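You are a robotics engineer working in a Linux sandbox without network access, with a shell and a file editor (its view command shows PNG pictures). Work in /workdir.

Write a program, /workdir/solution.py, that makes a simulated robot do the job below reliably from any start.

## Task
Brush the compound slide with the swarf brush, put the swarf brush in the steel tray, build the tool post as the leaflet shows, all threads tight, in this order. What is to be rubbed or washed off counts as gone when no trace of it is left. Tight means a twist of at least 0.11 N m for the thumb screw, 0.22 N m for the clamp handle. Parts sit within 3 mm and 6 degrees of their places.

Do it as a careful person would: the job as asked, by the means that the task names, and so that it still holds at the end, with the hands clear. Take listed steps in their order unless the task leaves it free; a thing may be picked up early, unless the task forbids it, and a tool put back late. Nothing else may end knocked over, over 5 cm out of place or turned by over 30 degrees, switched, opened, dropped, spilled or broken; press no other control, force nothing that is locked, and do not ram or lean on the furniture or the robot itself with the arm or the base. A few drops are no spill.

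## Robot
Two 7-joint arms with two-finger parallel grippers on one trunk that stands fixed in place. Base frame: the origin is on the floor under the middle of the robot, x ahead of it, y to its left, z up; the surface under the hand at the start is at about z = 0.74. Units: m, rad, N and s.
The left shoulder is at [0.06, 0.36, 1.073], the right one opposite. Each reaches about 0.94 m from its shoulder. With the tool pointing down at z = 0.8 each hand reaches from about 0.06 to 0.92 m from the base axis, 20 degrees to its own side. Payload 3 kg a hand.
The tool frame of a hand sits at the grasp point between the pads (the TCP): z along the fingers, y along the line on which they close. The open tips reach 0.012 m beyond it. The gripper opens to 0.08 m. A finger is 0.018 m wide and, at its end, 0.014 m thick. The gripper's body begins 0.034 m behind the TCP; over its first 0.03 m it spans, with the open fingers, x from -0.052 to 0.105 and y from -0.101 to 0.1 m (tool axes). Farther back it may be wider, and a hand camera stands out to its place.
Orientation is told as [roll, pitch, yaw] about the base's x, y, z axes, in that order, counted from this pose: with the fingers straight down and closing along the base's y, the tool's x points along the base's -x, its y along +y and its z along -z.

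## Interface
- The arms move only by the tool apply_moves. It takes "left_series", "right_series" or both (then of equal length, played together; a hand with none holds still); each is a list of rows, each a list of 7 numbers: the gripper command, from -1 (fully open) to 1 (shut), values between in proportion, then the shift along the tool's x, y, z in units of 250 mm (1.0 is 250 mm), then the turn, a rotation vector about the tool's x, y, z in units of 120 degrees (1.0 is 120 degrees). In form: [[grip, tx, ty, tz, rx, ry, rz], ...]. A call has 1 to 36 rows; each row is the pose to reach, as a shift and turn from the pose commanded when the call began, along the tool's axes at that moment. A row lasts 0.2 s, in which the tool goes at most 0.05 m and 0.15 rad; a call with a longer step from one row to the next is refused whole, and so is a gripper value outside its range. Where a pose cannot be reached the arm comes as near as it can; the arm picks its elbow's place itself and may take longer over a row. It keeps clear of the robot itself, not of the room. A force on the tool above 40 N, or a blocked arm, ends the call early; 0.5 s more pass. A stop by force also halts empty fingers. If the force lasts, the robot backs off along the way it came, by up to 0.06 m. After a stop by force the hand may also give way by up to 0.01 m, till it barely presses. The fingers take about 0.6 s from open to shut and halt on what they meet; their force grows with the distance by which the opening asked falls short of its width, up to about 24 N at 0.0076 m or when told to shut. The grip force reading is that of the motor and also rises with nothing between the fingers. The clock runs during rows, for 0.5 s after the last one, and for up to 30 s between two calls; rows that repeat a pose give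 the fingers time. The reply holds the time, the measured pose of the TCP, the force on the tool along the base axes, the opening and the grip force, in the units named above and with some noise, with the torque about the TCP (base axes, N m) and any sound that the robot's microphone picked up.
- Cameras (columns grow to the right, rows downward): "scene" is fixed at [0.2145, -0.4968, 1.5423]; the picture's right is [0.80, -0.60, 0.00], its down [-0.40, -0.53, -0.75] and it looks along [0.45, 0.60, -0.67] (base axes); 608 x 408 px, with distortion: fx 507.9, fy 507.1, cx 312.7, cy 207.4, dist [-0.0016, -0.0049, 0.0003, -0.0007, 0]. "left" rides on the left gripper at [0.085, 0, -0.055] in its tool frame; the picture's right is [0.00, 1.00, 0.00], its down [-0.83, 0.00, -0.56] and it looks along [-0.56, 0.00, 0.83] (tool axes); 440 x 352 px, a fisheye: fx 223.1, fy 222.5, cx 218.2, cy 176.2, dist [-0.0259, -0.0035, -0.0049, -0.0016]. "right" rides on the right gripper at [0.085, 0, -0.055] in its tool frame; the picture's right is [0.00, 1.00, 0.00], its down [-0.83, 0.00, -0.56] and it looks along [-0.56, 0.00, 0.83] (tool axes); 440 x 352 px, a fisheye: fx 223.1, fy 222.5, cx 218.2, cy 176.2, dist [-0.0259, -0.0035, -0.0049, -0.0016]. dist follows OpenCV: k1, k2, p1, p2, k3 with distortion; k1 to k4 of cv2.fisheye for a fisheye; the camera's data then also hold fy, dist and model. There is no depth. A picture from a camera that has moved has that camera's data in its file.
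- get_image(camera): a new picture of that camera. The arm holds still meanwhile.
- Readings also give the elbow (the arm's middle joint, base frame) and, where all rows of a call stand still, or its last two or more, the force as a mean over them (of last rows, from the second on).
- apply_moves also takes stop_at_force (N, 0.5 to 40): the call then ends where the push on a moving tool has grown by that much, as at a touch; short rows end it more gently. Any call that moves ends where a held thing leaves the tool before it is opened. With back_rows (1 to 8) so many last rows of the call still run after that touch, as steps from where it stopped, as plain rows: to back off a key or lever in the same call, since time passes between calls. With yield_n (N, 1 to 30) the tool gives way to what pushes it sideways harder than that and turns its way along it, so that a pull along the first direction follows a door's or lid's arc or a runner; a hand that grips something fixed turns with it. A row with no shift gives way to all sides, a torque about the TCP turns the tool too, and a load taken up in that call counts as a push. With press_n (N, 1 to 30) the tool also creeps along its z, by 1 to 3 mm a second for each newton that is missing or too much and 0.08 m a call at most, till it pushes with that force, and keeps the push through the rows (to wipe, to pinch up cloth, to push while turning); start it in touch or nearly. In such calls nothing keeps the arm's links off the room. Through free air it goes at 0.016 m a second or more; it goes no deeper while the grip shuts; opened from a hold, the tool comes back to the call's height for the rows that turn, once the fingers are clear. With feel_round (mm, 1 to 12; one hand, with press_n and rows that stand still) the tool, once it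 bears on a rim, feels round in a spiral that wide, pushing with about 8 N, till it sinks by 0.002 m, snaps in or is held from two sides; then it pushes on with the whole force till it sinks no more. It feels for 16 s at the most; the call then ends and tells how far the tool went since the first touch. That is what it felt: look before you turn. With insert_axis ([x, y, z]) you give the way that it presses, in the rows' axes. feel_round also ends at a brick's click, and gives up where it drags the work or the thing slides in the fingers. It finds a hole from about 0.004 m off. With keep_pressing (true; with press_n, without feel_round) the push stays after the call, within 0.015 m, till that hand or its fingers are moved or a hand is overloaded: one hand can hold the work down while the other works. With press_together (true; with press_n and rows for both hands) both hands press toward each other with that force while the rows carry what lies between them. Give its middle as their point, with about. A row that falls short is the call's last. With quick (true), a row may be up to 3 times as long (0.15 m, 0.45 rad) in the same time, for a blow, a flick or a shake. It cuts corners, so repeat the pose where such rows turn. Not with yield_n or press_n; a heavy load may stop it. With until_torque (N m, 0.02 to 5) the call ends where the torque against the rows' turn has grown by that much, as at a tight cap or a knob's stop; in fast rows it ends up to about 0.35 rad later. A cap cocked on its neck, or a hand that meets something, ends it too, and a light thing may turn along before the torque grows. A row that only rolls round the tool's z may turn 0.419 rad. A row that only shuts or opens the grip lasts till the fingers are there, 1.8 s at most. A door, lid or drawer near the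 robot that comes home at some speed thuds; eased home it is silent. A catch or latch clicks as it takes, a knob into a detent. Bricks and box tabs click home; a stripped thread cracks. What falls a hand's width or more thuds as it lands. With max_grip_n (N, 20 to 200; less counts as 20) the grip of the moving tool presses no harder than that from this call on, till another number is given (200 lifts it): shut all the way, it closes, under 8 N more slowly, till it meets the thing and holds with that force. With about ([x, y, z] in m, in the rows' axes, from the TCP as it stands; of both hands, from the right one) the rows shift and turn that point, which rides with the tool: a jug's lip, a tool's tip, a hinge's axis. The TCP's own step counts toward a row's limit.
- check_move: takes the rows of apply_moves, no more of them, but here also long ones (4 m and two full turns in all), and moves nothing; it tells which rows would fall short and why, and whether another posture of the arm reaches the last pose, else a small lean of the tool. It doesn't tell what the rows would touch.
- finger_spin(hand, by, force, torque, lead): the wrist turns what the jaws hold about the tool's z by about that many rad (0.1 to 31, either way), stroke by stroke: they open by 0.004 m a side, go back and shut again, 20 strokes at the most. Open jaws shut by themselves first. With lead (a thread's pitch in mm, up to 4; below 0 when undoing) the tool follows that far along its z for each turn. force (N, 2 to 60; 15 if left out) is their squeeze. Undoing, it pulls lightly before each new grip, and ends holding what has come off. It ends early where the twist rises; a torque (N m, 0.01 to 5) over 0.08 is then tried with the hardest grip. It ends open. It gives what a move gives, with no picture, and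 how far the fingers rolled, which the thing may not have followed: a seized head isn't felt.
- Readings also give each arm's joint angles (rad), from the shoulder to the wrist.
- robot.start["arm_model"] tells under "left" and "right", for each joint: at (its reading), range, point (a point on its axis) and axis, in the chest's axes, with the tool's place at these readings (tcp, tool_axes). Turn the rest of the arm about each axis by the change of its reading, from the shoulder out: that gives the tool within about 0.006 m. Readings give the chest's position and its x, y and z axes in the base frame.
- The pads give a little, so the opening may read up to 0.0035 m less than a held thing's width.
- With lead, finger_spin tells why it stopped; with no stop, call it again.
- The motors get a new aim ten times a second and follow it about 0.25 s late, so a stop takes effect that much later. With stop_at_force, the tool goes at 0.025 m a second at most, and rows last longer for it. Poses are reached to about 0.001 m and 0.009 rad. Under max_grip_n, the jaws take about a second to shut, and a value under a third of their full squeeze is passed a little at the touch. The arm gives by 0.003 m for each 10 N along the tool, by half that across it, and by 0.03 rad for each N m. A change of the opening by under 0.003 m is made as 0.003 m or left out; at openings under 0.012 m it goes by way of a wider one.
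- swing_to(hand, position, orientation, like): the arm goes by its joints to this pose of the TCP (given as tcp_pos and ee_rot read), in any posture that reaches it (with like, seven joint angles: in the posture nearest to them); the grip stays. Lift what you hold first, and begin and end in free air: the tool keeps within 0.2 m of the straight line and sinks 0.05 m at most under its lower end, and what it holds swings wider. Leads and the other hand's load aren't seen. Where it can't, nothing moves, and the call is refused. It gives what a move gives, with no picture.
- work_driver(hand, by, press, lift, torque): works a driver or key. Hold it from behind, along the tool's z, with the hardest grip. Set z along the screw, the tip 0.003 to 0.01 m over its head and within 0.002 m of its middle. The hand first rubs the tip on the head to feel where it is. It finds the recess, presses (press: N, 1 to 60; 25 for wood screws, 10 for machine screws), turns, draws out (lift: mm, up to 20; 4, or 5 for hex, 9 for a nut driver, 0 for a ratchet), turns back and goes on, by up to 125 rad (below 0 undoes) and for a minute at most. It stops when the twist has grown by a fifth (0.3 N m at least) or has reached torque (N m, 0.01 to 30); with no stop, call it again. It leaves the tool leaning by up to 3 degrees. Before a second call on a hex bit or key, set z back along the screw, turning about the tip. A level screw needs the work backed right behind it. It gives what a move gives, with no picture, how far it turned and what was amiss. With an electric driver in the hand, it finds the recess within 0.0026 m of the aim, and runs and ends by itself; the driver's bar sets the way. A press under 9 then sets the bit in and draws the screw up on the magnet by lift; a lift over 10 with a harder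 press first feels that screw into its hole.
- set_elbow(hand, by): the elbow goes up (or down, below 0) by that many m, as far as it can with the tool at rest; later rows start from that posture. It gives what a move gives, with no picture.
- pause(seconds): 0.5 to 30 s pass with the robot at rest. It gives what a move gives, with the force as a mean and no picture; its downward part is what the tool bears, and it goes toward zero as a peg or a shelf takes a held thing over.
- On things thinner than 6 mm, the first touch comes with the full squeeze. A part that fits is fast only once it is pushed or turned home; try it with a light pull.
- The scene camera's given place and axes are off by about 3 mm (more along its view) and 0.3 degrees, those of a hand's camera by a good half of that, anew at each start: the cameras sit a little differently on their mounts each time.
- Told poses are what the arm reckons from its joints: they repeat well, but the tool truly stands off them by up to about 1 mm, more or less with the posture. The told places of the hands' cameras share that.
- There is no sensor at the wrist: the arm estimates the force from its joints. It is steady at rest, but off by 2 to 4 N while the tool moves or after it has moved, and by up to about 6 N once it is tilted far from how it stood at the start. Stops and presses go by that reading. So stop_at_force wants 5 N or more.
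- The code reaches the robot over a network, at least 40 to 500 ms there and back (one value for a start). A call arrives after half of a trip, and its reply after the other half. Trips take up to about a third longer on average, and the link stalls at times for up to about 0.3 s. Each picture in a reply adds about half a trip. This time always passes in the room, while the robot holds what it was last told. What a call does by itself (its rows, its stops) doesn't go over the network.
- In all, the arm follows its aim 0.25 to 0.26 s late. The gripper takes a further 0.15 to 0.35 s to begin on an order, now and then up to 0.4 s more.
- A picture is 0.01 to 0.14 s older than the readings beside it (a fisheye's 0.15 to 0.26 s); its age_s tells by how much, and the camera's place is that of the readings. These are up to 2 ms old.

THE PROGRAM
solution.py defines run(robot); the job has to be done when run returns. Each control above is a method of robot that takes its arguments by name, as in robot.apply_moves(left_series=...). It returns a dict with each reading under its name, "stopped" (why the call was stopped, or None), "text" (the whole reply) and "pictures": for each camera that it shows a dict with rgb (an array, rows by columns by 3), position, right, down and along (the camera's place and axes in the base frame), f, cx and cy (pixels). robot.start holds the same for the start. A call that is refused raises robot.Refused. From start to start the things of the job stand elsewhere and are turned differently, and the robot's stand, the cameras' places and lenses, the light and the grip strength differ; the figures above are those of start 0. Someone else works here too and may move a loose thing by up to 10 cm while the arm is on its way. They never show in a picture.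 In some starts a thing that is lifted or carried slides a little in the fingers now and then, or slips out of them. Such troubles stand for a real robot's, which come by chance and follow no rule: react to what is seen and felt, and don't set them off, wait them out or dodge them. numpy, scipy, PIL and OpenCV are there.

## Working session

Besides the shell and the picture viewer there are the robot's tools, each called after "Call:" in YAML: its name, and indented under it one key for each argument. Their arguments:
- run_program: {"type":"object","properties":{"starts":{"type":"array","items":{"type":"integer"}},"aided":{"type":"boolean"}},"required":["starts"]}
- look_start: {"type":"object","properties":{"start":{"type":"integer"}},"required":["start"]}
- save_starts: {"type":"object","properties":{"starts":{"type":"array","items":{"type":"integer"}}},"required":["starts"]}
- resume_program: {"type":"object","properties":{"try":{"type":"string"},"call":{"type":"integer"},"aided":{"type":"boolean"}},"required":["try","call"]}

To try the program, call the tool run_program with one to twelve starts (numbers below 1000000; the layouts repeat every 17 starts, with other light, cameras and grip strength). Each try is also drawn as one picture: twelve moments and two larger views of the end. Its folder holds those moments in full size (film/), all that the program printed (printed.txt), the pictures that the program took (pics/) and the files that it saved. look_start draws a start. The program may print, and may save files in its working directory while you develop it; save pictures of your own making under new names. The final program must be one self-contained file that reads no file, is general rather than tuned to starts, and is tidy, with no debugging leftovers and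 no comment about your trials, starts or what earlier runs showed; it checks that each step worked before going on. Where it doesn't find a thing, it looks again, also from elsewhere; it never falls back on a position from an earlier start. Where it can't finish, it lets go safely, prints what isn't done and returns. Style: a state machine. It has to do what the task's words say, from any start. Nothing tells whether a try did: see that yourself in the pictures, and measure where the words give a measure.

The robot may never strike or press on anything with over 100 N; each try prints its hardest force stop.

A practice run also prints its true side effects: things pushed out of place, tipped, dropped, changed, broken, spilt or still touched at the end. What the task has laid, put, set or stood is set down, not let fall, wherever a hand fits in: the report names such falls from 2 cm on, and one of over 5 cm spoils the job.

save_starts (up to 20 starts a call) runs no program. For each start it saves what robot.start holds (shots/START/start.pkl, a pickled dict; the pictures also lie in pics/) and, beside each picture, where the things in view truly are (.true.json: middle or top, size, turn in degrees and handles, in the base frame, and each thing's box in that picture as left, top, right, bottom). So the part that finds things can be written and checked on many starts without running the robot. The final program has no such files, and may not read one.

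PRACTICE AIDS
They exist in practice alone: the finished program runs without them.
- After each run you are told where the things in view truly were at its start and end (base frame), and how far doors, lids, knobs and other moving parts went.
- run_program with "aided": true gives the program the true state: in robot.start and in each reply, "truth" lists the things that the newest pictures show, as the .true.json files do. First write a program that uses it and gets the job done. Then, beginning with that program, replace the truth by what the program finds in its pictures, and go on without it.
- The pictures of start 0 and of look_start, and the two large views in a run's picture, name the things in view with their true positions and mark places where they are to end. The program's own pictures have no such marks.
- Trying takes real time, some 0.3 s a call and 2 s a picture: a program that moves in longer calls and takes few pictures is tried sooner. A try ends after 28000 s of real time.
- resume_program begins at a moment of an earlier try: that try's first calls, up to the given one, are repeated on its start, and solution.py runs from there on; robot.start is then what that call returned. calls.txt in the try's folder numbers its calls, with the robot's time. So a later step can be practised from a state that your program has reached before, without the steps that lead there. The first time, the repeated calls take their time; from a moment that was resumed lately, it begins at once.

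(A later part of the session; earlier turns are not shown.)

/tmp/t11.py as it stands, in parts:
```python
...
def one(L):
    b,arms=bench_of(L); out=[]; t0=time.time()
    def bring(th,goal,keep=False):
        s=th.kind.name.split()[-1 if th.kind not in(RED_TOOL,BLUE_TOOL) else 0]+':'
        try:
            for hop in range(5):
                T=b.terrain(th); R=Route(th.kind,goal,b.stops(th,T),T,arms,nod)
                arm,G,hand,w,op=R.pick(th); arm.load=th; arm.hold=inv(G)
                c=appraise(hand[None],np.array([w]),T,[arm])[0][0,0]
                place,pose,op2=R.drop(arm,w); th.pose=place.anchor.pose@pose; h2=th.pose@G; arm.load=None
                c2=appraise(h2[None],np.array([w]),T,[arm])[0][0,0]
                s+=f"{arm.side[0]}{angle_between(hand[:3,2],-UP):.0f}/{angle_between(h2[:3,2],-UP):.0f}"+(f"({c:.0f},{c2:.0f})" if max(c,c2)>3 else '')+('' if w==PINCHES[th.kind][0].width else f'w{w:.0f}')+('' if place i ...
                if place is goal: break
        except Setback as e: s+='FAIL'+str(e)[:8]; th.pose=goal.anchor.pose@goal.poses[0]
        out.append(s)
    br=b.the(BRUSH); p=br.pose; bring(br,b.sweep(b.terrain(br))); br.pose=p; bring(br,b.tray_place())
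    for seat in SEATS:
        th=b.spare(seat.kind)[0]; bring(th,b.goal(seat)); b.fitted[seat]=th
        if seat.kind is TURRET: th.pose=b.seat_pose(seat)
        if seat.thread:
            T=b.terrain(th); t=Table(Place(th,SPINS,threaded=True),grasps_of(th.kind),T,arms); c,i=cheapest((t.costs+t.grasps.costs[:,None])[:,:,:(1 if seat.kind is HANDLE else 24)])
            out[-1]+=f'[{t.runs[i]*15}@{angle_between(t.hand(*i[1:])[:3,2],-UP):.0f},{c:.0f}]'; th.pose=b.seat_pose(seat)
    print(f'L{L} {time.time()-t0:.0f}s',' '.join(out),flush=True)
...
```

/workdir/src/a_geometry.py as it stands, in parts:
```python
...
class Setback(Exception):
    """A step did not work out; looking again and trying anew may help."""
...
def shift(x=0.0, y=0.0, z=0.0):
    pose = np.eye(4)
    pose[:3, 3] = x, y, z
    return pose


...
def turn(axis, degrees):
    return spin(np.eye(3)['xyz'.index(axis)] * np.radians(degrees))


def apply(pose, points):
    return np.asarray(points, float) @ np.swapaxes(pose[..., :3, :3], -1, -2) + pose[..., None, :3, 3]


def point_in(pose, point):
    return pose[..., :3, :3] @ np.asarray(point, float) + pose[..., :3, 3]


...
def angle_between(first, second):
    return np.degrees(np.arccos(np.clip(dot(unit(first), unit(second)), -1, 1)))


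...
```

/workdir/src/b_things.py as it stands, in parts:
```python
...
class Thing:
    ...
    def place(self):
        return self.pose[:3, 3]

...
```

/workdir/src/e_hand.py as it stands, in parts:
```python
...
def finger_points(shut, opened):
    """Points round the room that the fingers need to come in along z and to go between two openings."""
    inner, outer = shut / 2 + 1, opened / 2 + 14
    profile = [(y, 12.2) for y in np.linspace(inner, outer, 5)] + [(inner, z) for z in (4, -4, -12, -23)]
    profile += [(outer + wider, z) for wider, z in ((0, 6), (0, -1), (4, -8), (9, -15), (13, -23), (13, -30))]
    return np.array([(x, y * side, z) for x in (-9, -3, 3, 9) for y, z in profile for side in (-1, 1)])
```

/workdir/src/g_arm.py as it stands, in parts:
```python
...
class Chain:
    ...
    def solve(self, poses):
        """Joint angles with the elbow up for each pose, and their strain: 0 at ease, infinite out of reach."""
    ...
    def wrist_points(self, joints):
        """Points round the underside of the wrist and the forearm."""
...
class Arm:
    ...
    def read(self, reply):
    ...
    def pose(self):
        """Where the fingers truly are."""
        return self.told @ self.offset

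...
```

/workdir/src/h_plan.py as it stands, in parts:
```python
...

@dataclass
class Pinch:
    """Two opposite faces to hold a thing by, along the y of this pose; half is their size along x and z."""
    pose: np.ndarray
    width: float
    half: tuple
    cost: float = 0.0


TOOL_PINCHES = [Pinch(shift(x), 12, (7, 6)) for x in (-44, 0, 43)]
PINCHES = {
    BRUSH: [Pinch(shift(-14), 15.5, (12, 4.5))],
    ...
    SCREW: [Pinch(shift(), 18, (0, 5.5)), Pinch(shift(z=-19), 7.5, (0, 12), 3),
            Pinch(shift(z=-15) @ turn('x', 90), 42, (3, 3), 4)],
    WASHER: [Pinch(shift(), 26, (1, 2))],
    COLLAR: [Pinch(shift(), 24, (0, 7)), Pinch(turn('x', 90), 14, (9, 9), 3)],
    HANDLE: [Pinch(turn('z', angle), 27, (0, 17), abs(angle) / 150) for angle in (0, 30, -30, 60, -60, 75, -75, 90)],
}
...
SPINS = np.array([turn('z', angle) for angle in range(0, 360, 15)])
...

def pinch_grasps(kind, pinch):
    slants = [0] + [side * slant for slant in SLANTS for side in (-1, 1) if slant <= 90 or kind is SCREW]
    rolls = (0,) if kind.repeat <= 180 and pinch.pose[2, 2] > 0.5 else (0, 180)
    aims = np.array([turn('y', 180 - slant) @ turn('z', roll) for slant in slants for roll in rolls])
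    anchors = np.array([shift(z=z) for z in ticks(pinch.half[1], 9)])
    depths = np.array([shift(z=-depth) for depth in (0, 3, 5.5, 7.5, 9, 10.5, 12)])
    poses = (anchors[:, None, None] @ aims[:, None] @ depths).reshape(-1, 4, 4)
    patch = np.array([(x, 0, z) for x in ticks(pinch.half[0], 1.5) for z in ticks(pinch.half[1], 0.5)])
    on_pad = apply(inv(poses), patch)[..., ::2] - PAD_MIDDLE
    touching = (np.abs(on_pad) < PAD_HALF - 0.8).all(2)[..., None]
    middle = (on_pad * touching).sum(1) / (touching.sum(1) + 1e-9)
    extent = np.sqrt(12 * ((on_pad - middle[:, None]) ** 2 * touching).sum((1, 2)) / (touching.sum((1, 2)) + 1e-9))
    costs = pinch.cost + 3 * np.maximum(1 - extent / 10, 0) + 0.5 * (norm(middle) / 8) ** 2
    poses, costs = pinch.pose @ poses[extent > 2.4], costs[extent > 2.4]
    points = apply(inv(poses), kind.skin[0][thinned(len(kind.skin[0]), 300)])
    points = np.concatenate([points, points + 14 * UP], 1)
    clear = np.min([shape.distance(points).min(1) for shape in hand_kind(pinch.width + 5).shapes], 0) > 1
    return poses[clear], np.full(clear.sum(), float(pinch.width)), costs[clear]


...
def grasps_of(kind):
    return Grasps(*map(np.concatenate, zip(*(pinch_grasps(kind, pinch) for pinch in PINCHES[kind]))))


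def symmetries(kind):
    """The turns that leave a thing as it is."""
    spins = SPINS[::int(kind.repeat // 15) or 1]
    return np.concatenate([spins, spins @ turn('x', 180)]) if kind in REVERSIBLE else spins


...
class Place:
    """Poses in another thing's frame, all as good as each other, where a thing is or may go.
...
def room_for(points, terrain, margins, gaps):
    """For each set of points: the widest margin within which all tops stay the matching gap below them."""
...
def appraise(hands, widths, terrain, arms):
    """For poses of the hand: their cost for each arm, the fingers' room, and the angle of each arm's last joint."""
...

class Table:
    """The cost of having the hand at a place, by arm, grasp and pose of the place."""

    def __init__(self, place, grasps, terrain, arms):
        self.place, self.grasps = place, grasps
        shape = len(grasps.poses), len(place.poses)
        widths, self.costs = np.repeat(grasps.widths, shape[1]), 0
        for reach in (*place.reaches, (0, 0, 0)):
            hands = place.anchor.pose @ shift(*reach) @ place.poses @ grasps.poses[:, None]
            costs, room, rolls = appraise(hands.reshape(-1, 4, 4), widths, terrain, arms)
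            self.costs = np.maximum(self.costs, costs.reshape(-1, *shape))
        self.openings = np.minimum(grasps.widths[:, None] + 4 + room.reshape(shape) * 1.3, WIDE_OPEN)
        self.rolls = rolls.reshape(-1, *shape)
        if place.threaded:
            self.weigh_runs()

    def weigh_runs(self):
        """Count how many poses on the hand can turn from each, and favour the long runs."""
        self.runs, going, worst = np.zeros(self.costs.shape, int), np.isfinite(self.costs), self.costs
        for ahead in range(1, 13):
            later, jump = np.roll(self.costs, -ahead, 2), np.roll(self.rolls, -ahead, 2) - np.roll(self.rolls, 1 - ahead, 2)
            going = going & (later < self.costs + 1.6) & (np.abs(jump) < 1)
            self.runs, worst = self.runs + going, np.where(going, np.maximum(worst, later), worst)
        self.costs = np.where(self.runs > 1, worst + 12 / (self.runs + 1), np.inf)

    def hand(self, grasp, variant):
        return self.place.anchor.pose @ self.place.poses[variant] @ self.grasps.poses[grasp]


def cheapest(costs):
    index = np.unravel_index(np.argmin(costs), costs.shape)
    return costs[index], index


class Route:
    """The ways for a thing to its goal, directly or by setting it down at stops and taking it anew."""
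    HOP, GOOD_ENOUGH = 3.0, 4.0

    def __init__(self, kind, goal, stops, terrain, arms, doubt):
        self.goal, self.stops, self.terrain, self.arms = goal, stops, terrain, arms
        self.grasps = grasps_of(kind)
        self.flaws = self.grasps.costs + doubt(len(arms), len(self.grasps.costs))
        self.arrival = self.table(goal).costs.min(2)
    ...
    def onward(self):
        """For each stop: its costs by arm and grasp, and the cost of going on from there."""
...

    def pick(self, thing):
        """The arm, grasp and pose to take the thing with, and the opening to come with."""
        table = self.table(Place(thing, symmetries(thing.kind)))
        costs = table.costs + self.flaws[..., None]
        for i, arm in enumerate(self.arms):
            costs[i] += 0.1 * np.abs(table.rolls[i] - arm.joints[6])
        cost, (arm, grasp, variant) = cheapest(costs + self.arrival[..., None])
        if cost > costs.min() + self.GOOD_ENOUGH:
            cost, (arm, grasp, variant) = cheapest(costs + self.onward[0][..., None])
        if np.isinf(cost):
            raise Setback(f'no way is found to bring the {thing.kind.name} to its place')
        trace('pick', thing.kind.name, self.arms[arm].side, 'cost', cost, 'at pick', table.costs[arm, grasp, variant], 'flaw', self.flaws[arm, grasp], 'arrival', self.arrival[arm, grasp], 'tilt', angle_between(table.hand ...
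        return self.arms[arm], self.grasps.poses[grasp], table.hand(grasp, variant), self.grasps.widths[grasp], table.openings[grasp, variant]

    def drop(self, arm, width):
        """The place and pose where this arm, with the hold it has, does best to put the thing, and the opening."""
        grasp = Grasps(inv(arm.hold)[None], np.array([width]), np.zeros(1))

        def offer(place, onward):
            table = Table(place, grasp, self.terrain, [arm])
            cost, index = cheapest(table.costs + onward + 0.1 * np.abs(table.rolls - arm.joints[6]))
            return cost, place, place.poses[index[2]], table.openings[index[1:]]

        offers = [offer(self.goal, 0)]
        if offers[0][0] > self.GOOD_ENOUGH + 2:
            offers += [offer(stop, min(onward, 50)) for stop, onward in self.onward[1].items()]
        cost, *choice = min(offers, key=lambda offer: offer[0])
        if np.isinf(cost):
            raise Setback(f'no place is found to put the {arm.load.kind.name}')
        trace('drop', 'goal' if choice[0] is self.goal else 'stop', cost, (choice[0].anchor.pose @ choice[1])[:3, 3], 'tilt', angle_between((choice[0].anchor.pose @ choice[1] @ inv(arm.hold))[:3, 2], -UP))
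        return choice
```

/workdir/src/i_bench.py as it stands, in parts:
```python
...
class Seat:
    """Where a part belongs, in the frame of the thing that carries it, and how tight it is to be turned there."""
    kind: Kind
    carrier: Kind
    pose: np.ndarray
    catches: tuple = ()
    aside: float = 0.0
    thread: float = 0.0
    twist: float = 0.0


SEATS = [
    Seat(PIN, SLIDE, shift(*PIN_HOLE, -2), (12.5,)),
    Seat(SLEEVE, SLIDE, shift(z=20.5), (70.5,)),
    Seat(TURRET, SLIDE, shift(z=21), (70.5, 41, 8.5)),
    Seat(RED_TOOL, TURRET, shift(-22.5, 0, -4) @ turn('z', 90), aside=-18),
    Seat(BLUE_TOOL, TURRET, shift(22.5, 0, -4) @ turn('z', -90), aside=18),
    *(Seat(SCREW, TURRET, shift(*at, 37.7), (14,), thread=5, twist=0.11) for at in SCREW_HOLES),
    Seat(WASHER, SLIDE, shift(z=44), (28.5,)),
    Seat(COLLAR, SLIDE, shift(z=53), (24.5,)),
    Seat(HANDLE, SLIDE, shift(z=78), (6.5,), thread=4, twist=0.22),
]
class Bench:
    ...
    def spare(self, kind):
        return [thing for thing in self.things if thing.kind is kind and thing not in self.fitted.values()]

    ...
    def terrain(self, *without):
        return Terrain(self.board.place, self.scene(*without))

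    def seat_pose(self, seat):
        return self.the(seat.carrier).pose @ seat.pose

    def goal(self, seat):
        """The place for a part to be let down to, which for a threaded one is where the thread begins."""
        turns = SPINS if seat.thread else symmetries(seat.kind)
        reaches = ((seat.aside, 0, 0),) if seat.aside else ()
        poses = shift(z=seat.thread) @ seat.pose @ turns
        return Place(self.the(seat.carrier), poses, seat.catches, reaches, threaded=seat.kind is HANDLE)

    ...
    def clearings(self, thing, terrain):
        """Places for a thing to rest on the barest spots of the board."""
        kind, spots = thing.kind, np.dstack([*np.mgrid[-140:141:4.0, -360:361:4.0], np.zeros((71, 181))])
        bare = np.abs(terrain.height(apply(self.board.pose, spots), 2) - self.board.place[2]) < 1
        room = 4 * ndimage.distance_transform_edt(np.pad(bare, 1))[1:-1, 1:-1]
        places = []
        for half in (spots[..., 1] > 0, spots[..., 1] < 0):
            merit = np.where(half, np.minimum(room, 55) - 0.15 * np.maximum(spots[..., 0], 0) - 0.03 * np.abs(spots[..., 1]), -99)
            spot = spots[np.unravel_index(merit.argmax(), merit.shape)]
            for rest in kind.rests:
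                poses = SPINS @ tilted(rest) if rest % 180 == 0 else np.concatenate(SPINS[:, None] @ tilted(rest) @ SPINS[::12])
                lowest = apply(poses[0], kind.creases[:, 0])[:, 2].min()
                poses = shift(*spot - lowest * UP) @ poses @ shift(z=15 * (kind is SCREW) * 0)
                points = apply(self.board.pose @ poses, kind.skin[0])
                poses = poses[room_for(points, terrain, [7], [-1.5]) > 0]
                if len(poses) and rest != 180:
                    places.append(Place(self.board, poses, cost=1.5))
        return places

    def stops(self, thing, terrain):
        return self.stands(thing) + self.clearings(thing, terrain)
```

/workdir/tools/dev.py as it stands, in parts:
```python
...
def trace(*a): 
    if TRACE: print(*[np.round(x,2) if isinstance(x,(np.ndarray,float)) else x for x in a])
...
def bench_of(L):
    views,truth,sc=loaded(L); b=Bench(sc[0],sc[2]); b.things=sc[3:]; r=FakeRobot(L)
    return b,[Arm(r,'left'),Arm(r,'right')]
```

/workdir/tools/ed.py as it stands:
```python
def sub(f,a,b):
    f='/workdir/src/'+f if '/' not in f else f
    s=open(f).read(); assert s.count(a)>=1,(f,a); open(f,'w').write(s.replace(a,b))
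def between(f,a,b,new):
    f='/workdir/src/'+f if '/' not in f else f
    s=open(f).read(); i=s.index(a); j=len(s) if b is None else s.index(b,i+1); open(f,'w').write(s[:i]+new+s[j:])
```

```bash
cd /workdir; cat tools/dev.py; cat /tmp/t6.py
```

```text
import sys,glob,pickle,json,time,os
exec(''.join(open(f).read() for f in sorted(glob.glob('/workdir/src/[a-y]_*.py'))))
np.set_printoptions(precision=2,suppress=True,linewidth=170)
def grid(ims,n):
    ims=list(ims); h=max(i.shape[0] for i in ims); w=max(i.shape[1] for i in ims)
    ims=[np.pad(i,((0,h-i.shape[0]),(0,w-i.shape[1]),(0,0))) for i in ims]
    while len(ims)%n: ims.append(ims[0]*0)
    return np.vstack([np.hstack(ims[i:i+n]) for i in range(0,len(ims),n)])
def save(im,name='a'): cv2.imwrite(f'/workdir/view/{name}.png',np.ascontiguousarray(np.clip(im,0,255).astype(np.uint8)[:,:,::-1]))
CAM=np.eye(4); CAM[:3,3]=85,0,-55; _a=np.radians(34.2); CAM[:3,:3]=np.array([[0,1,0],[-np.cos(_a),0,-np.sin(_a)],[-np.sin(_a),0,np.cos(_a)]]).T
def mkview(p,lens,opening=80):
    v=View(p,lens,None); v.hand=Thing(hand_kind(opening),v.told@inv(CAM)); v.raw=p['rgb']; return v
def loadpic(f):
    p=json.load(open(f.replace('.png','.json'))); p['rgb']=cv2.imread(f)[:,:,::-1].copy(); return p
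def survey(L):
    yc,d=pickle.load(open(f'/workdir/data/L{L}.pkl','rb'))
    lenses={s:Lens(p) for s,p,t in d[:2]}
    truth={}
    for s,p,t in d:
        for x in (t['things'] if isinstance(t,dict) else t):
            if 'centre' in x: truth[(x['name'],tuple(np.round(x['centre'],2)))]=x
    return yc*1000,lenses,[mkview(p,lenses[s]) for s,p,t in d],list(truth.values())
def overlay(v,things,scene=None,centre=None,half=40,scale=4,edges=False):
    scene=things if scene is None else scene
    if centre is None: x0,y0,w,h=0,0,440,352
    else:
        c=v.project(np.array(centre,float)); x0,y0=int(c[0])-half,int(c[1])-half; w=h=2*half
    M=np.array([[scale,0,-x0*scale+scale/2-.5],[0,scale,-y0*scale+scale/2-.5]],float)
    im=cv2.warpAffine(getattr(v,'raw',v.rgb).astype(np.uint8),M,(int(w*scale),int(h*scale)),flags=cv2.INTER_CUBIC)
    for t in things:
        if t is v.hand:
            P=np.concatenate([s.creases(2)[:,0] for s in t.shapes()])
        else: P=find_edges(v,t,scene,2).points
        for u in v.project(P)@M[:,:2].T+M[:,2]: cv2.circle(im,(int(u[0]*8),int(u[1]*8)),8 if scale>2 else 4,(0,255,255),-1,cv2.LINE_AA,3)
    return im
from scipy.spatial import cKDTree
def shapefit(build,p,cases,reach=3,sigma=1.5,pose_slack=None):
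    """one GN step on the dict of params p; cases = [(thing, views, scene)]; poses are marginalised"""
    names=list(p); K=build(p); Ks=[build({**p,n:p[n]+1e-3}) for n in names]
    H=np.eye(len(names))/sigma**2; b=np.zeros(len(names))
    for thing,views,scene in cases:
        thing.kind=K; A=[];E=[]
        for v in views:
            e=find_edges(v,thing,scene,reach)
            if not len(e.points): continue
            o=thing.outline(v.eye)[:,0]; idx=cKDTree(o).query(e.points)[1]; J=[]
            for k in Ks:
                o2=Thing(k,thing.pose).outline(v.eye)[:,0]
                J.append(np.sum((o2-o)[idx]*e.slopes,1)/1e-3 if len(o2)==len(o) else np.zeros(len(idx)))
            J=np.array(J).T; J[np.abs(J)>20]=0
            A.append(np.c_[J,e.slopes,np.cross(e.points-thing.place,e.slopes)]); E.append(e)
        if not A: continue
        A=np.concatenate(A); e=Edges(*(np.concatenate([getattr(x,n) for x in E]) for n in Edges.__annotations__))
        t,s=e.match(np.zeros(len(A)),reach*0.45); W=A.T*s/4; h=W@A; g=W@t; n=len(names)
        h[n:,n:]+=np.diag(1/(LEVEL if pose_slack is None else pose_slack)**2); S=h[:n,n:]@inv(h[n:,n:]); H+=h[:n,:n]-S@h[n:,:n]; b+=g[:n]-S@g[n:]
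    d=np.linalg.solve(H,b); return {n:p[n]+x for n,x in zip(names,d)},np.sqrt(np.diag(inv(H)))
def show(p): print({k:round(float(v),1) for k,v in p.items()})
def staged(L):
    yc,lenses,views,truth=survey(L)
    slide=Thing(SLIDE,shift(770,yc+20,781)@turn('z',90) if L!=6 else shift(834,yc+17,781)@turn('z',35))
    oth=[Thing(TRAY,shift(745,yc+322,755)),Thing(BRUSH,shift(660,yc+155,768)@turn('z',-90)),Thing(BLUE_TOOL,shift(780,yc+232,768)),Thing(RED_TOOL,shift(785,yc-200,768)@turn('z',180)),Thing(WASHER,shift(660,yc-258,764))]
    if L not in(7,11,13,15): oth.append(Thing(HANDLE,shift(767,yc-275,773)))
    board=Thing(BOARD,shift(745,yc,755))
    fit({board:LEVEL,slide:LEVEL,**{l:MOUNT*1.5 for l in lenses.values()}},views,oth,(8,5,3,2))
    return yc,lenses,views,truth,board,slide,oth
NAMES={'steel tray':'tray','blue turning tool':'blue tool','red turning tool':'red tool'}
MID={'thumb screw':(0,0,-15),'compound slide':(-60,0,22.3),'tray':(0,0,9),'swarf brush':(-30,0,0),'blue tool':(3,0,0),'red tool':(3,0,0),'clamp handle':(33,0,9)}
def compare(t,truth):
    c=point_in(t.pose,MID.get(t.kind.name,(0,0,0))); best=None
    for x in truth:
        if NAMES.get(x['name'],x['name'])==t.kind.name and 'centre' in x:
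            e=c-np.array(x['centre'])*1000
            if best is None or norm(e)<norm(best[0]): best=(e,angle_between(t.pose[:3,2],UP)-x['tilt'],x)
    return best

def overview(L):
    s=pickle.load(open(f'/workdir/shots/{L}/start.pkl','rb'))
    vs=[mkview(s['pictures'][k],Lens(s['pictures'][k])) for k in('left','right')]
    pose,c=best_rectangle(vs,(1,1,-2),block((-140,140),(-360,285),(-15,0),'board'),spread_over(range(600,900,14),range(-350,350,14),755,range(-16,17,4)))
    board=Thing(BOARD,pose); o=fit({board:LEVEL,**{v.lens:MOUNT for v in vs}},vs,[],(10,6,3))
    pose,c2=best_rectangle(vs,(0,0,1),LEAFLET.shapes[0],board.pose@spread_over(range(150,300,12),range(-300,300,12),-15,range(-20,21,4)))
    lf=Thing(LEAFLET,pose); o2=fit({lf:LEVEL*2},vs,[board],(10,6,3))
    return board,lf
KINDS={k.name:k for k in (TABLE,LEAFLET,BOARD,TRAY,SLIDE,BRUSH,PIN,SLEEVE,TURRET,RED_TOOL,BLUE_TOOL,SCREW,WASHER,COLLAR,HANDLE)}
def loaded(L):
    yc,lenses,views,truth=survey(L); ths,lp=pickle.load(open('/workdir/data/found.pkl','rb'))[L]
    for k in lp: lenses[k].pose=lp[k]
    return views,truth,[Thing(KINDS[n],p) for n,p in ths]
def near(views,c,n): 
    vs=[v for v in views if v.shows(np.array([c]),[])[0]]
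    return sorted(vs,key=lambda v:norm(v.eye-c))[:n]
def label(im,t):
    im=np.ascontiguousarray(im); cv2.putText(im,str(t),(2,14),0,0.45,(255,255,255),1); return im
def trace(*a): 
    if TRACE: print(*[np.round(x,2) if isinstance(x,(np.ndarray,float)) else x for x in a])
TRACE=True
class FakeRobot:
    def __init__(s,L): s.start=pickle.load(open(f'/workdir/shots/{L}/start.pkl','rb'))
def bench_of(L):
    views,truth,sc=loaded(L); b=Bench(sc[0],sc[2]); b.things=sc[3:]; r=FakeRobot(L)
    return b,[Arm(r,'left'),Arm(r,'right')]
exec(open('/workdir/tools/dev.py').read())
import collections
from multiprocessing import Pool
def one(L):
    yc,lenses,views,truth=survey(L); board,lf=overview(L); t=time.time()
    fit({board:LEVEL,lf:LEVEL,**{l:MOUNT*1.5 for l in lenses.values()}},views,[],(8,5,3,2))
    scene=[board,Thing(TABLE,board.pose),lf]; rec={}; found=[]; E=[]
    def log(t,*a):
        rec[t]=a
        if len(sys.argv)>2 and sys.argv[2] in t.kind.name: print(t.kind.name,t.place.round(),angle_between(t.pose[:3,2],UP).round(),np.array(a))
    wanted=[]
    for tier in ([TRAY,SLIDE,BRUSH,RED_TOOL,BLUE_TOOL],[TURRET],[HANDLE],[SLEEVE,WASHER,COLLAR,PIN]+[SCREW]*4):
        found+=search(tier,views,scene+found,board,False,log); wanted+=tier
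        if SLIDE in tier:
            fit({board:LEVEL,**{t:LEVEL for t in found if t.kind is SLIDE},**{l:MOUNT*1.5 for l in lenses.values()}},views,found,(5,3,2))
    for th in found: wanted.remove(th.kind)
    if wanted:
        more=search(wanted,views,scene+found,board,True,log); found+=more
        for th in more: wanted.remove(th.kind); print('second',th.kind.name,rec[th])
    msg=f'L{L} {time.time()-t:.0f}s'+''.join(' MISSING '+k.name for k in wanted)
    for th in found:
        b=compare(th,truth)
        if b is None: continue
        e,dt,x=b
        if th.kind in REVERSIBLE: dt=min(abs(dt),abs(180-2*x['tilt']-dt))
        E.append((th.kind.name,[*e,dt,*rec[th]]))
        if norm(e)>(8 if th.kind in(HANDLE,BRUSH) else 3) or abs(dt)>7: msg+=f' | {th.kind.name} {e.round(1)} {dt:.0f} (tilt {x["tilt"]}) {np.array(rec[th])}'
    print(msg,flush=True)
    return L,E,([(th.kind.name,th.pose) for th in scene+found],{k:l.pose for k,l in lenses.items()})
cv2.setNumThreads(1)
Ls=list(map(int,sys.argv[1].split(','))) if len(sys.argv)>1 and sys.argv[1]!='-' else range(17)
R=Pool(2).map(one,Ls,1); E=collections.defaultdict(list)
if len(Ls)==17: pickle.dump({L:o for L,_,o in R},open('/workdir/data/found.pkl','wb'))
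for _,e,_ in R:
    for k,x in e: E[k].append(x)
if len(Ls)>5:
  for k,e in E.items(): e=np.array(e); print(f'{k:15s}',len(e),'med',np.median(e[:,:4],0).round(1),'mad',(1.48*np.median(abs(e-np.median(e,0)),0)[:4]).round(1),'min',e[:,4:].min(0).round(2).tolist(),'med',np.median(e[:,4:],0).round(2).tolist())
```

View /workdir/start0/pics/000_scene.png

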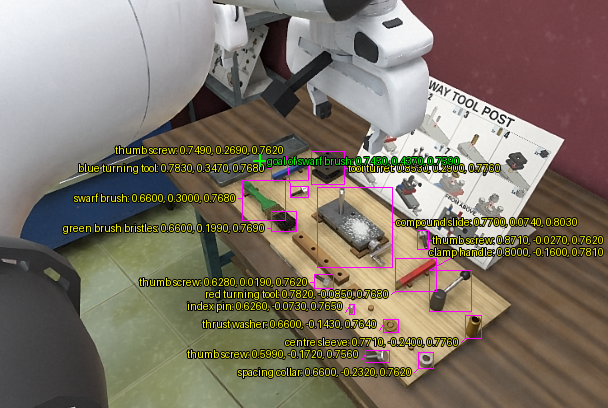

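```bash
cd /workdir; cat tools/ed.py tools/mv.py; ls runs | tail -5; ls runs/016_start0; ls runs/016_start0/pics | head -50; sed -n 1,400p runs/016_start0/calls.txt | wc -l
```

```text
def sub(f,a,b):
    f='/workdir/src/'+f if '/' not in f else f
    s=open(f).read(); assert s.count(a)>=1,(f,a); open(f,'w').write(s.replace(a,b))
def between(f,a,b,new):
    f='/workdir/src/'+f if '/' not in f else f
    s=open(f).read(); i=s.index(a); j=len(s) if b is None else s.index(b,i+1); open(f,'w').write(s[:i]+new+s[j:])
import numpy as np
from scipy.spatial.transform import Rotation as Rot
R0=np.diag([-1.,1,-1])
D=np.radians
def rpy(r,p,y): return Rot.from_euler('xyz',[r,p,y]).as_matrix()@R0
def torpy(R): return Rot.from_matrix(R@R0).as_euler('xyz')
def at(c,R): return np.array(c)-R@np.array([0.085,0,-0.055])
def notes(r): return ' | '.join(l for l in r['text'].split('\n') if not l.startswith(('left_','right_','chest','time')) and 'joints allow' not in l)
class Arm:
    def __init__(s,robot,side):
        s.robot=robot; s.side=side; s.grip=-1. if robot.start[side+'_opening']>0.075 else 1.; s.sync(robot.start)
    def sync(s,r):
        s.last=r; s.p=np.array(r[s.side+'_tcp_pos']); s.R=rpy(*r[s.side+'_ee_rot'])
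    def rows(s,p,R,step=0.04,turn=0.13):
        d=s.R.T@(np.asarray(p)-s.p); w=Rot.from_matrix(s.R.T@R).as_rotvec()
        n=max(1,int(np.ceil(max(np.linalg.norm(d)/step,np.linalg.norm(w)/turn))))
        return [[float(v) for v in [s.grip,*(d*k/n/0.25),*(w*k/n/np.radians(120))]] for k in range(1,n+1)]
    def check(s,p,R=None):
        R=s.R if R is None else R
        return s.robot.check_move(**{s.side+'_series':s.rows(p,R,0.1,0.3)})
    def go(s,p,R=None,step=0.04,turn=0.13,**kw):
        R=s.R if R is None else R
        while True:
            rows=s.rows(p,R,step,turn); part=rows[:36]
            r=s.robot.apply_moves(**{s.side+'_series':part},**kw); s.last=r
            if r['stopped']: log('STOP',notes(r)); s.sync(r); return r
            e=np.array(part[-1]); s.p=s.p+s.R@e[1:4]*0.25; s.R=s.R@Rot.from_rotvec(e[4:]*np.radians(120)).as_matrix()
            if np.linalg.norm(s.p-r[s.side+'_tcp_pos'])>0.006: log('SHORT',notes(r),s.p,r[s.side+'_tcp_pos'],r[s.side+'_joint angles']); s.sync(r); return r
            if len(rows)<=36: return r
    def pic(s): return s.robot.get_image(camera=s.side)
    def hold(s,g,n=1,**kw):
        s.grip=g; r=s.robot.apply_moves(**{s.side+'_series':[[float(g),0,0,0,0,0,0]]*n},**kw); s.last=r
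        if r['stopped'] or 'press_n' in kw: s.sync(r)
        return r
    def open_to(s,w): return s.hold(1-2*w/0.08,2)
    def st(s,r=None):
        r=r or s.last; k=s.side
        return f"t={r['time']} p={r[k+'_tcp_pos']} rot={r[k+'_ee_rot']} F={r[k+'_force']} T={r[k+'_wrist_torque']} open={r[k+'_opening']} ff={r[k+'_finger_force']} {notes(r)}"
def tru(r,name): return [(t['centre'],t.get('yaw'),t.get('tilt'),t.get('now')) for t in r.get('truth',{}).get('things',[]) if name in t['name'] and 'centre' in t] if isinstance(r.get('truth'),dict) else [(t['centre'],t.get('yaw'),t.get('tilt'),t.get('now')) for t in r.get('truth',[]) if name in t['name'] and 'centre' in t]
def T(p,R=np.eye(3)):
    M=np.eye(4); M[:3,:3]=R; M[:3,3]=p; return M
def rot(ax,a): return Rot.from_euler(ax,a,degrees=True).as_matrix()
inv=np.linalg.inv
def goT(A,M,**k): return A.go(M[:3,3],M[:3,:3],**k)
_f=open('log.txt','w')
def log(*a): print(*a,file=_f,flush=True)
def path(A,Ms,**k):
    rows=[]
    for M in Ms:
        d=A.R.T@(M[:3,3]-A.p); w=Rot.from_matrix(A.R.T@M[:3,:3]).as_rotvec()
        rows.append([float(v) for v in [A.grip,*(d/0.25),*(w/D(120))]])
    r=A.robot.apply_moves(**{A.side+'_series':rows},**k); A.last=r
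    if r['stopped'] or 'press_n' in k: A.sync(r)
    else: A.p=Ms[-1][:3,3].copy(); A.R=Ms[-1][:3,:3].copy()
    return r
019_start29
019_start30
019_start31
019_start32
019_start33
calls.txt
film
film.png
log.txt
pics
printed.txt
solution.py
239_right.json
239_right.png
243_right.json
243_right.png
255_left.json
255_left.png
259_left.json
259_left.png
269_left.json
269_left.png
341_left.json
341_left.png
295
```

```bash
cd /workdir; export OMP_NUM_THREADS=1 OPENBLAS_NUM_THREADS=1
python3 - <<'E'
exec(open('tools/ed.py').read())
sub('i_bench.py'," @ poses @ shift(z=15 * (kind is SCREW) * 0)"," @ poses")
E
cat > /tmp/t12.py <<'E'
exec(open('/workdir/tools/dev.py').read())
nod=lambda *s: np.zeros(s)
L=int(sys.argv[1]); b,arms=bench_of(L)
for th in b.spare(SCREW):
    T=b.terrain(th); g=grasps_of(SCREW)
    t=Table(Place(th,symmetries(SCREW)),g,T,arms); c=t.costs+g.costs[:,None]
    print('screw',point_in(inv(b.board.pose),th.place).round(),'axis',th.pose[:3,2].round(2),'n finite',np.isfinite(c).any(2).sum(1),'min',c.min((1,2)))
    for st in b.stops(th,T):
        u=Table(st,g,T,arms).costs.min(2)
        print('   stop',st.poses[0][:3,3].round(),st.poses[0][2,2].round(2),np.isfinite(u).sum(1),(c.min(2)+u).min(1))
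for seat in SEATS[:5]:
    th=b.spare(seat.kind)[0]; th.pose=b.seat_pose(seat); b.fitted[seat]=th
for seat in SEATS[5:9]:
    th=b.spare(SCREW)[0]; T=b.terrain(th); u=Table(b.goal(seat),g,T,arms).costs.min(2)+g.costs
    th.pose=b.seat_pose(seat); b.fitted[seat]=th
    print('goal',th.place.round(),np.isfinite(u).sum(1),u.min(1))
E
time python3 /tmp/t12.py 0
```

```text
screw [-116. -112.   10.] axis [ 0.11 -0.98  0.17] n finite [4 4] min [6.56 6.56]
   stop [-85.  20.  36.] 1.0 [111 111] [inf inf]
   stop [-85. -24.  36.] 1.0 [111 111] [inf inf]
   stop [-85. -68.  36.] 1.0 [111 111] [inf inf]
   stop [ -85. -112.   36.] 1.0 [111 111] [inf inf]
   stop [-24. 112.  36.] 1.0 [106  32] [inf inf]
   stop [-24. 112.  10.] 0.17 [92  6] [inf inf]
   stop [ -32. -312.   36.] 1.0 [ 72 115] [inf inf]
   stop [ -32. -312.   10.] 0.17 [42 93] [inf inf]
screw [ 135. -129.   10.] axis [0.52 0.84 0.17] n finite [0 0] min [inf inf]
   stop [-85.  20.  36.] 1.0 [111 111] [inf inf]
   stop [-85. -24.  36.] 1.0 [111 111] [inf inf]
   stop [-85. -68.  36.] 1.0 [111 111] [inf inf]
   stop [ -85. -112.   36.] 1.0 [111 111] [inf inf]
   stop [-24. 112.  36.] 1.0 [106  32] [inf inf]
   stop [-24. 112.  10.] 0.17 [92  6] [inf inf]
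   stop [ -32. -312.   36.] 1.0 [ 72 115] [inf inf]
   stop [ -32. -312.   10.] 0.17 [42 93] [inf inf]
screw [ 19. 150.   9.] axis [ 0.96 -0.24  0.17] n finite [40  0] min [0.39  inf]
   stop [-85.  20.  36.] 1.0 [111 111] [4.28  inf]
   stop [-85. -24.  36.] 1.0 [111 111] [4.28  inf]
   stop [-85. -68.  36.] 1.0 [111 111] [4.28  inf]
   stop [ -85. -112.   36.] 1.0 [111 111] [4.28  inf]
   stop [ -8. 128.  36.] 1.0 [102   2] [5.77  inf]
   stop [ -8. 128.  10.] 0.17 [91  0] [0.4 inf]
   stop [ -32. -312.   36.] 1.0 [ 72 115] [4.37  inf]
   stop [ -32. -312.   10.] 0.17 [42 93] [2.04  inf]
screw [-140. -298.    9.] axis [ 0.37 -0.68  0.64] n finite [52 90] min [0.19 0.19]
   stop [-85.  20.  36.] 1.0 [111 111] [1.53 1.17]
   stop [-85. -24.  36.] 1.0 [111 111] [1.53 1.17]
   stop [-85. -68.  36.] 1.0 [111 111] [1.53 1.17]
   stop [ -85. -112.   36.] 1.0 [111 111] [1.53 1.17]
   stop [-24. 112.  36.] 1.0 [106  32] [1.53 1.88]
   stop [-24. 112.  10.] 0.17 [92  6] [0.75 4.55]
   stop [ -32. -312.   36.] 1.0 [ 72 115] [1.64 1.17]
   stop [ -32. -312.   10.] 0.17 [44 93] [1.36 0.75]
goal [748. 158. 840.] [119  76] [0. 1.]
goal [793. 113. 840.] [117  64] [0.   1.25]
goal [793. 158. 840.] [119  55] [0.   1.33]
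goal [748. 113. 840.] [116  98] [0.  0.2]
real	0m14.051s
user	0m13.534s
sys	0m0.415s
```

```bash
cd /workdir; export OMP_NUM_THREADS=1 OPENBLAS_NUM_THREADS=1
cat > /tmp/t13.py <<'E'
exec(open('/workdir/tools/dev.py').read())
b,arms=bench_of(0)
th=b.spare(SCREW)[1]; T=b.terrain(th); g=grasps_of(SCREW)
hands=(th.pose@symmetries(SCREW)@g.poses[:,None]).reshape(-1,4,4); W=np.repeat(g.widths,24)
tilt, sideways = angle_between(hands[:, :3, 2], -UP), np.degrees(np.arcsin(np.abs(hands[:, 2, 1]).clip(0, 1)))
ok=(tilt<68)&(sideways<32); hands=hands[ok]; W=W[ok]; tilt=tilt[ok]
fr=np.array([room_for(apply(h[None],finger_points(w,w+5)),T,(1,),[0.3])[0] for h,w in zip(hands,W)])>0
br=room_for(apply(hands,BODY_POINTS),T,(2,),(2,))>0
for arm in arms:
    j,s=arm.chain.solve(hands); wr=room_for(arm.chain.wrist_points(j),T,[12],[5])>0; r=np.isfinite(s)
    print(arm.side,len(hands),'fingers',fr.sum(),'body',br.sum(),'reach',r.sum(),'f&b',(fr&br).sum(),'r&f',(r&fr).sum(),'r&b',(r&br).sum(),'r&w',(r&wr).sum(),'all',(r&fr&br).sum())
    for i in np.flatnonzero(r&fr)[:12]: print(W[i],tilt[i].round(),hands[i][:3,3].round(),hands[i][:3,2].round(2),hands[i][2,0].round(2),br[i],wr[i],j[i].round(2))
print(arms[1].chain.low,arms[1].chain.high)
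# pure reach: radial distance by tilt and camera side
arm=arms[1]
for roll in (0,180):
  for tl in (0,15,30,37,45,52,60):
    rs=np.arange(760,940,2.); P=np.array([shift(60+r,-360,765)@turn('y',-tl)@turn('z',roll)@np.diag([-1,1,-1,1]) for r in rs]); j,s=arm.chain.solve(P); print(roll,tl,rs[np.isfinite(s)].max() if np.isfinite(s).any() else None,end=' | ')
E
python3 /tmp/t13.py; grep -n "screw" -i runs/01[1-6]_start0/solution.py | head -30
```

```text
left 5170 fingers 164 body 886 reach 122 f&b 13 r&f 0 r&b 0 r&w 38 all 0
right 5170 fingers 164 body 886 reach 149 f&b 13 r&f 0 r&b 0 r&w 149 all 0
[-2.86 -1.73 -2.86  0.1  -2.86 -0.58 -3.65] [2.86 1.73 2.86 3.04 2.86 3.12 2.08]
0 0 798.0 | 0 15 844.0 | 0 30 876.0 | 0 37 884.0 | 0 45 890.0 | 0 52 888.0 | 0 60 878.0 | 180 0 798.0 | 180 15 844.0 | 180 30 876.0 | 180 37 884.0 | 180 45 890.0 | 180 52 888.0 | 180 60 878.0 | runs/012_start0/solution.py:14:    # lying screw -> rack
```

```bash
cd /workdir; export OMP_NUM_THREADS=1 OPENBLAS_NUM_THREADS=1
python3 - <<'E'
exec(open('tools/ed.py').read())
sub('h_plan.py',"Pinch(shift(z=-15) @ turn('x', 90), 42, (3, 3), 4)]","Pinch(shift(z=-15) @ turn('y', -80.2) @ turn('z', 90), 44, (3, 3), 4)]")
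sub('h_plan.py',"for angle in (0, 30, -30, 60, -60, 75, -75, 90)]","for angle in (0, 35, -35, 65, -65, 90)]")
sub('h_plan.py',"for side in (-1, 1) if slant <= 90 or kind is SCREW]","for side in (-1, 1) if slant <= 90 or kind is SCREW and along]")
sub('h_plan.py',"def pinch_grasps(kind, pinch):\n","def pinch_grasps(kind, pinch):\n    along = pinch.pose[2, 2] > 0.5\n")
sub('h_plan.py',"rolls = (0,) if kind.repeat <= 180 and pinch.pose[2, 2] > 0.5 else (0, 180)","rolls = (0,) if kind.repeat <= 180 and along else (0, 180)")
between('h_plan.py','class Table:','    def weigh_runs','''class Table:
    """The cost of having the hand at a place, by arm, grasp and pose of the place.

    With a skew the hand is turned off by that angle about the vertical, and closing it turns the thing after it.
    """

    def __init__(self, place, grasps, terrain, arms, skew=0):
        self.hands = place.anchor.pose @ place.poses @ grasps.poses[:, None]
        self.hands[..., :3, :3] = turn('z', skew)[:3, :3] @ self.hands[..., :3, :3]
        shape = self.hands.shape[:2]
        widths, self.costs = np.repeat(grasps.widths + abs(skew) / 2, shape[1]), 0
        for reach in (*place.reaches, (0, 0, 0)):
            hands = shift(*place.anchor.pose[:3, :3] @ reach) @ self.hands
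            costs, room, rolls = appraise(hands.reshape(-1, 4, 4), widths, terrain, arms)
            self.costs = np.maximum(self.costs, costs.reshape(-1, *shape) + abs(skew) / 8)
        self.openings = np.minimum(widths + 4 + room * 1.3, WIDE_OPEN).reshape(shape)
        self.rolls = rolls.reshape(-1, *shape)
        if place.threaded:
            self.weigh_runs()

''')
between('h_plan.py','    def hand(self, grasp','def cheapest','\n')
between('h_plan.py','    def pick(self','    def drop','''    def pick(self, thing):
        """The best way to take the thing."""
        offers = []
        for skew in (0, 15, -15, 30, -30) if thing.kind.repeat == 0 else (0,):
            table = Table(Place(thing, symmetries(thing.kind)), self.grasps, self.terrain, self.arms, skew)
            costs = table.costs + self.flaws[..., None]
            for i, arm in enumerate(self.arms):
                costs[i] += 0.1 * np.abs(table.rolls[i] - arm.joints[6])
            cost, index = cheapest(costs + self.arrival[..., None])
            if not cost < costs.min() + self.GOOD_ENOUGH:
                cost, index = cheapest(costs + self.onward[0][..., None])
            offers.append((cost, index, table))
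            if np.isfinite(cost) and costs[index] < self.GOOD_ENOUGH:
                break
        cost, (arm, grasp, variant), table = min(offers, key=lambda offer: offer[0])
        if np.isinf(cost):
            raise Setback(f'no way is found to bring the {thing.kind.name} to its place')
        trace('pick', thing.kind.name, self.arms[arm].side, 'cost', cost, 'at pick', table.costs[arm, grasp, variant], 'flaw', self.flaws[arm, grasp], 'arrival', self.arrival[arm, grasp], 'tilt', angle_between(table.hands[grasp, variant][:3, 2], -UP), 'grasp', self.grasps.poses[grasp][:3, 3], self.grasps.poses[grasp][:3, 2], self.grasps.widths[grasp], table.openings[grasp, variant])
        return Pick(self.arms[arm], table.hands[grasp, variant], table.openings[grasp, variant],
                    inv(self.grasps.poses[grasp]), self.grasps.widths[grasp])

''')
sub('h_plan.py','class Route:','''@dataclass
class Pick:
    """The arm, the pose and the opening to come with; the thing's pose in the hand and its width afterwards."""
    arm: Arm
    hand: np.ndarray
    opening: float
    hold: np.ndarray
    width: float


class Route:''')
sub('h_plan.py',"offer(stop, min(onward, 50))","offer(stop, min(onward, 50))")
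sub('i_bench.py',"    thread: float = 0.0\n","    short: float = 0.0\n")
sub('i_bench.py',"thread=5","short=5"); sub('i_bench.py',"thread=4","short=4")
sub('i_bench.py',"shift(z=44), (28.5,))","shift(z=44), (28.5,), short=2)")
sub('i_bench.py',"turns = SPINS if seat.thread else","turns = SPINS if seat.twist else")
sub('i_bench.py',"shift(z=seat.thread)","shift(z=seat.short)")
s=open('/tmp/t11.py').read()
s=s.replace("arm,G,hand,w,op=R.pick(th);","p=R.pick(th); arm,G,hand,w=p.arm,inv(p.hold),p.hand,p.width;").replace("if seat.thread:","if seat.twist:").replace("t.hand(*i[1:])","t.hands[i[1:]]")
s=s.replace("s=th.kind.name.split()[-1 if th.kind not in(RED_TOOL,BLUE_TOOL) else 0]+':'","s=th.kind.name.split()[-1 if th.kind not in(RED_TOOL,BLUE_TOOL) else 0][:3]+':'; p0=point_in(inv(b.board.pose),th.place).round().astype(int).tolist()").replace("s+='FAIL'+str(e)[:8]","s+='FAIL'+str(e)[:8]+str(p0)").replace("range(5)","range(4)")
open('/tmp/t11.py','w').write(s)
E
time timeout 570 python3 /tmp/t11.py
```

```text
{'swarf brush': 165, 'index pin': 580, 'centre sleeve': 1147, 'tool turret': 294, 'red tool': 672, 'blue tool': 672, 'thumb screw': 733, 'thrust washer': 109, 'spacing collar': 859, 'clamp handle': 3182} 4.516031742095947multiprocessing.pool.RemoteTraceback: 
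"""
Traceback (most recent call last):
  File "/tmp/t11.py", line 24, in one
    T=b.terrain(th); t=Table(Place(th,SPINS,threaded=True),grasps_of(th.kind),T,arms); c,i=cheapest((t.costs+t.grasps.costs[:,None])[:,:,:(1 if seat.kind is HANDLE else 24)])
                                                                                                             ^^^^^^^^
AttributeError: 'Table' object has no attribute 'grasps'
"""

The above exception was the direct cause of the following exception:

Traceback (most recent call last):
  File "/tmp/t11.py", line 30, in <module>
    Pool(2).map(one,list(map(int,sys.argv[1].split(','))) if len(sys.argv)>1 else range(17),1)
    ~~~~~~~~~~~^^^^^^^^^^^^^^^^^^^^^^^^^^^^^^^^^^^^^^^^^^^^^^^^^^^^^^^^^^^^^^^^^^^^^^^^^^^^^^^
AttributeError: 'Table' object has no attribute 'grasps'

real	1m29.842s
user	2m40.236s
sys	0m3.794s
```

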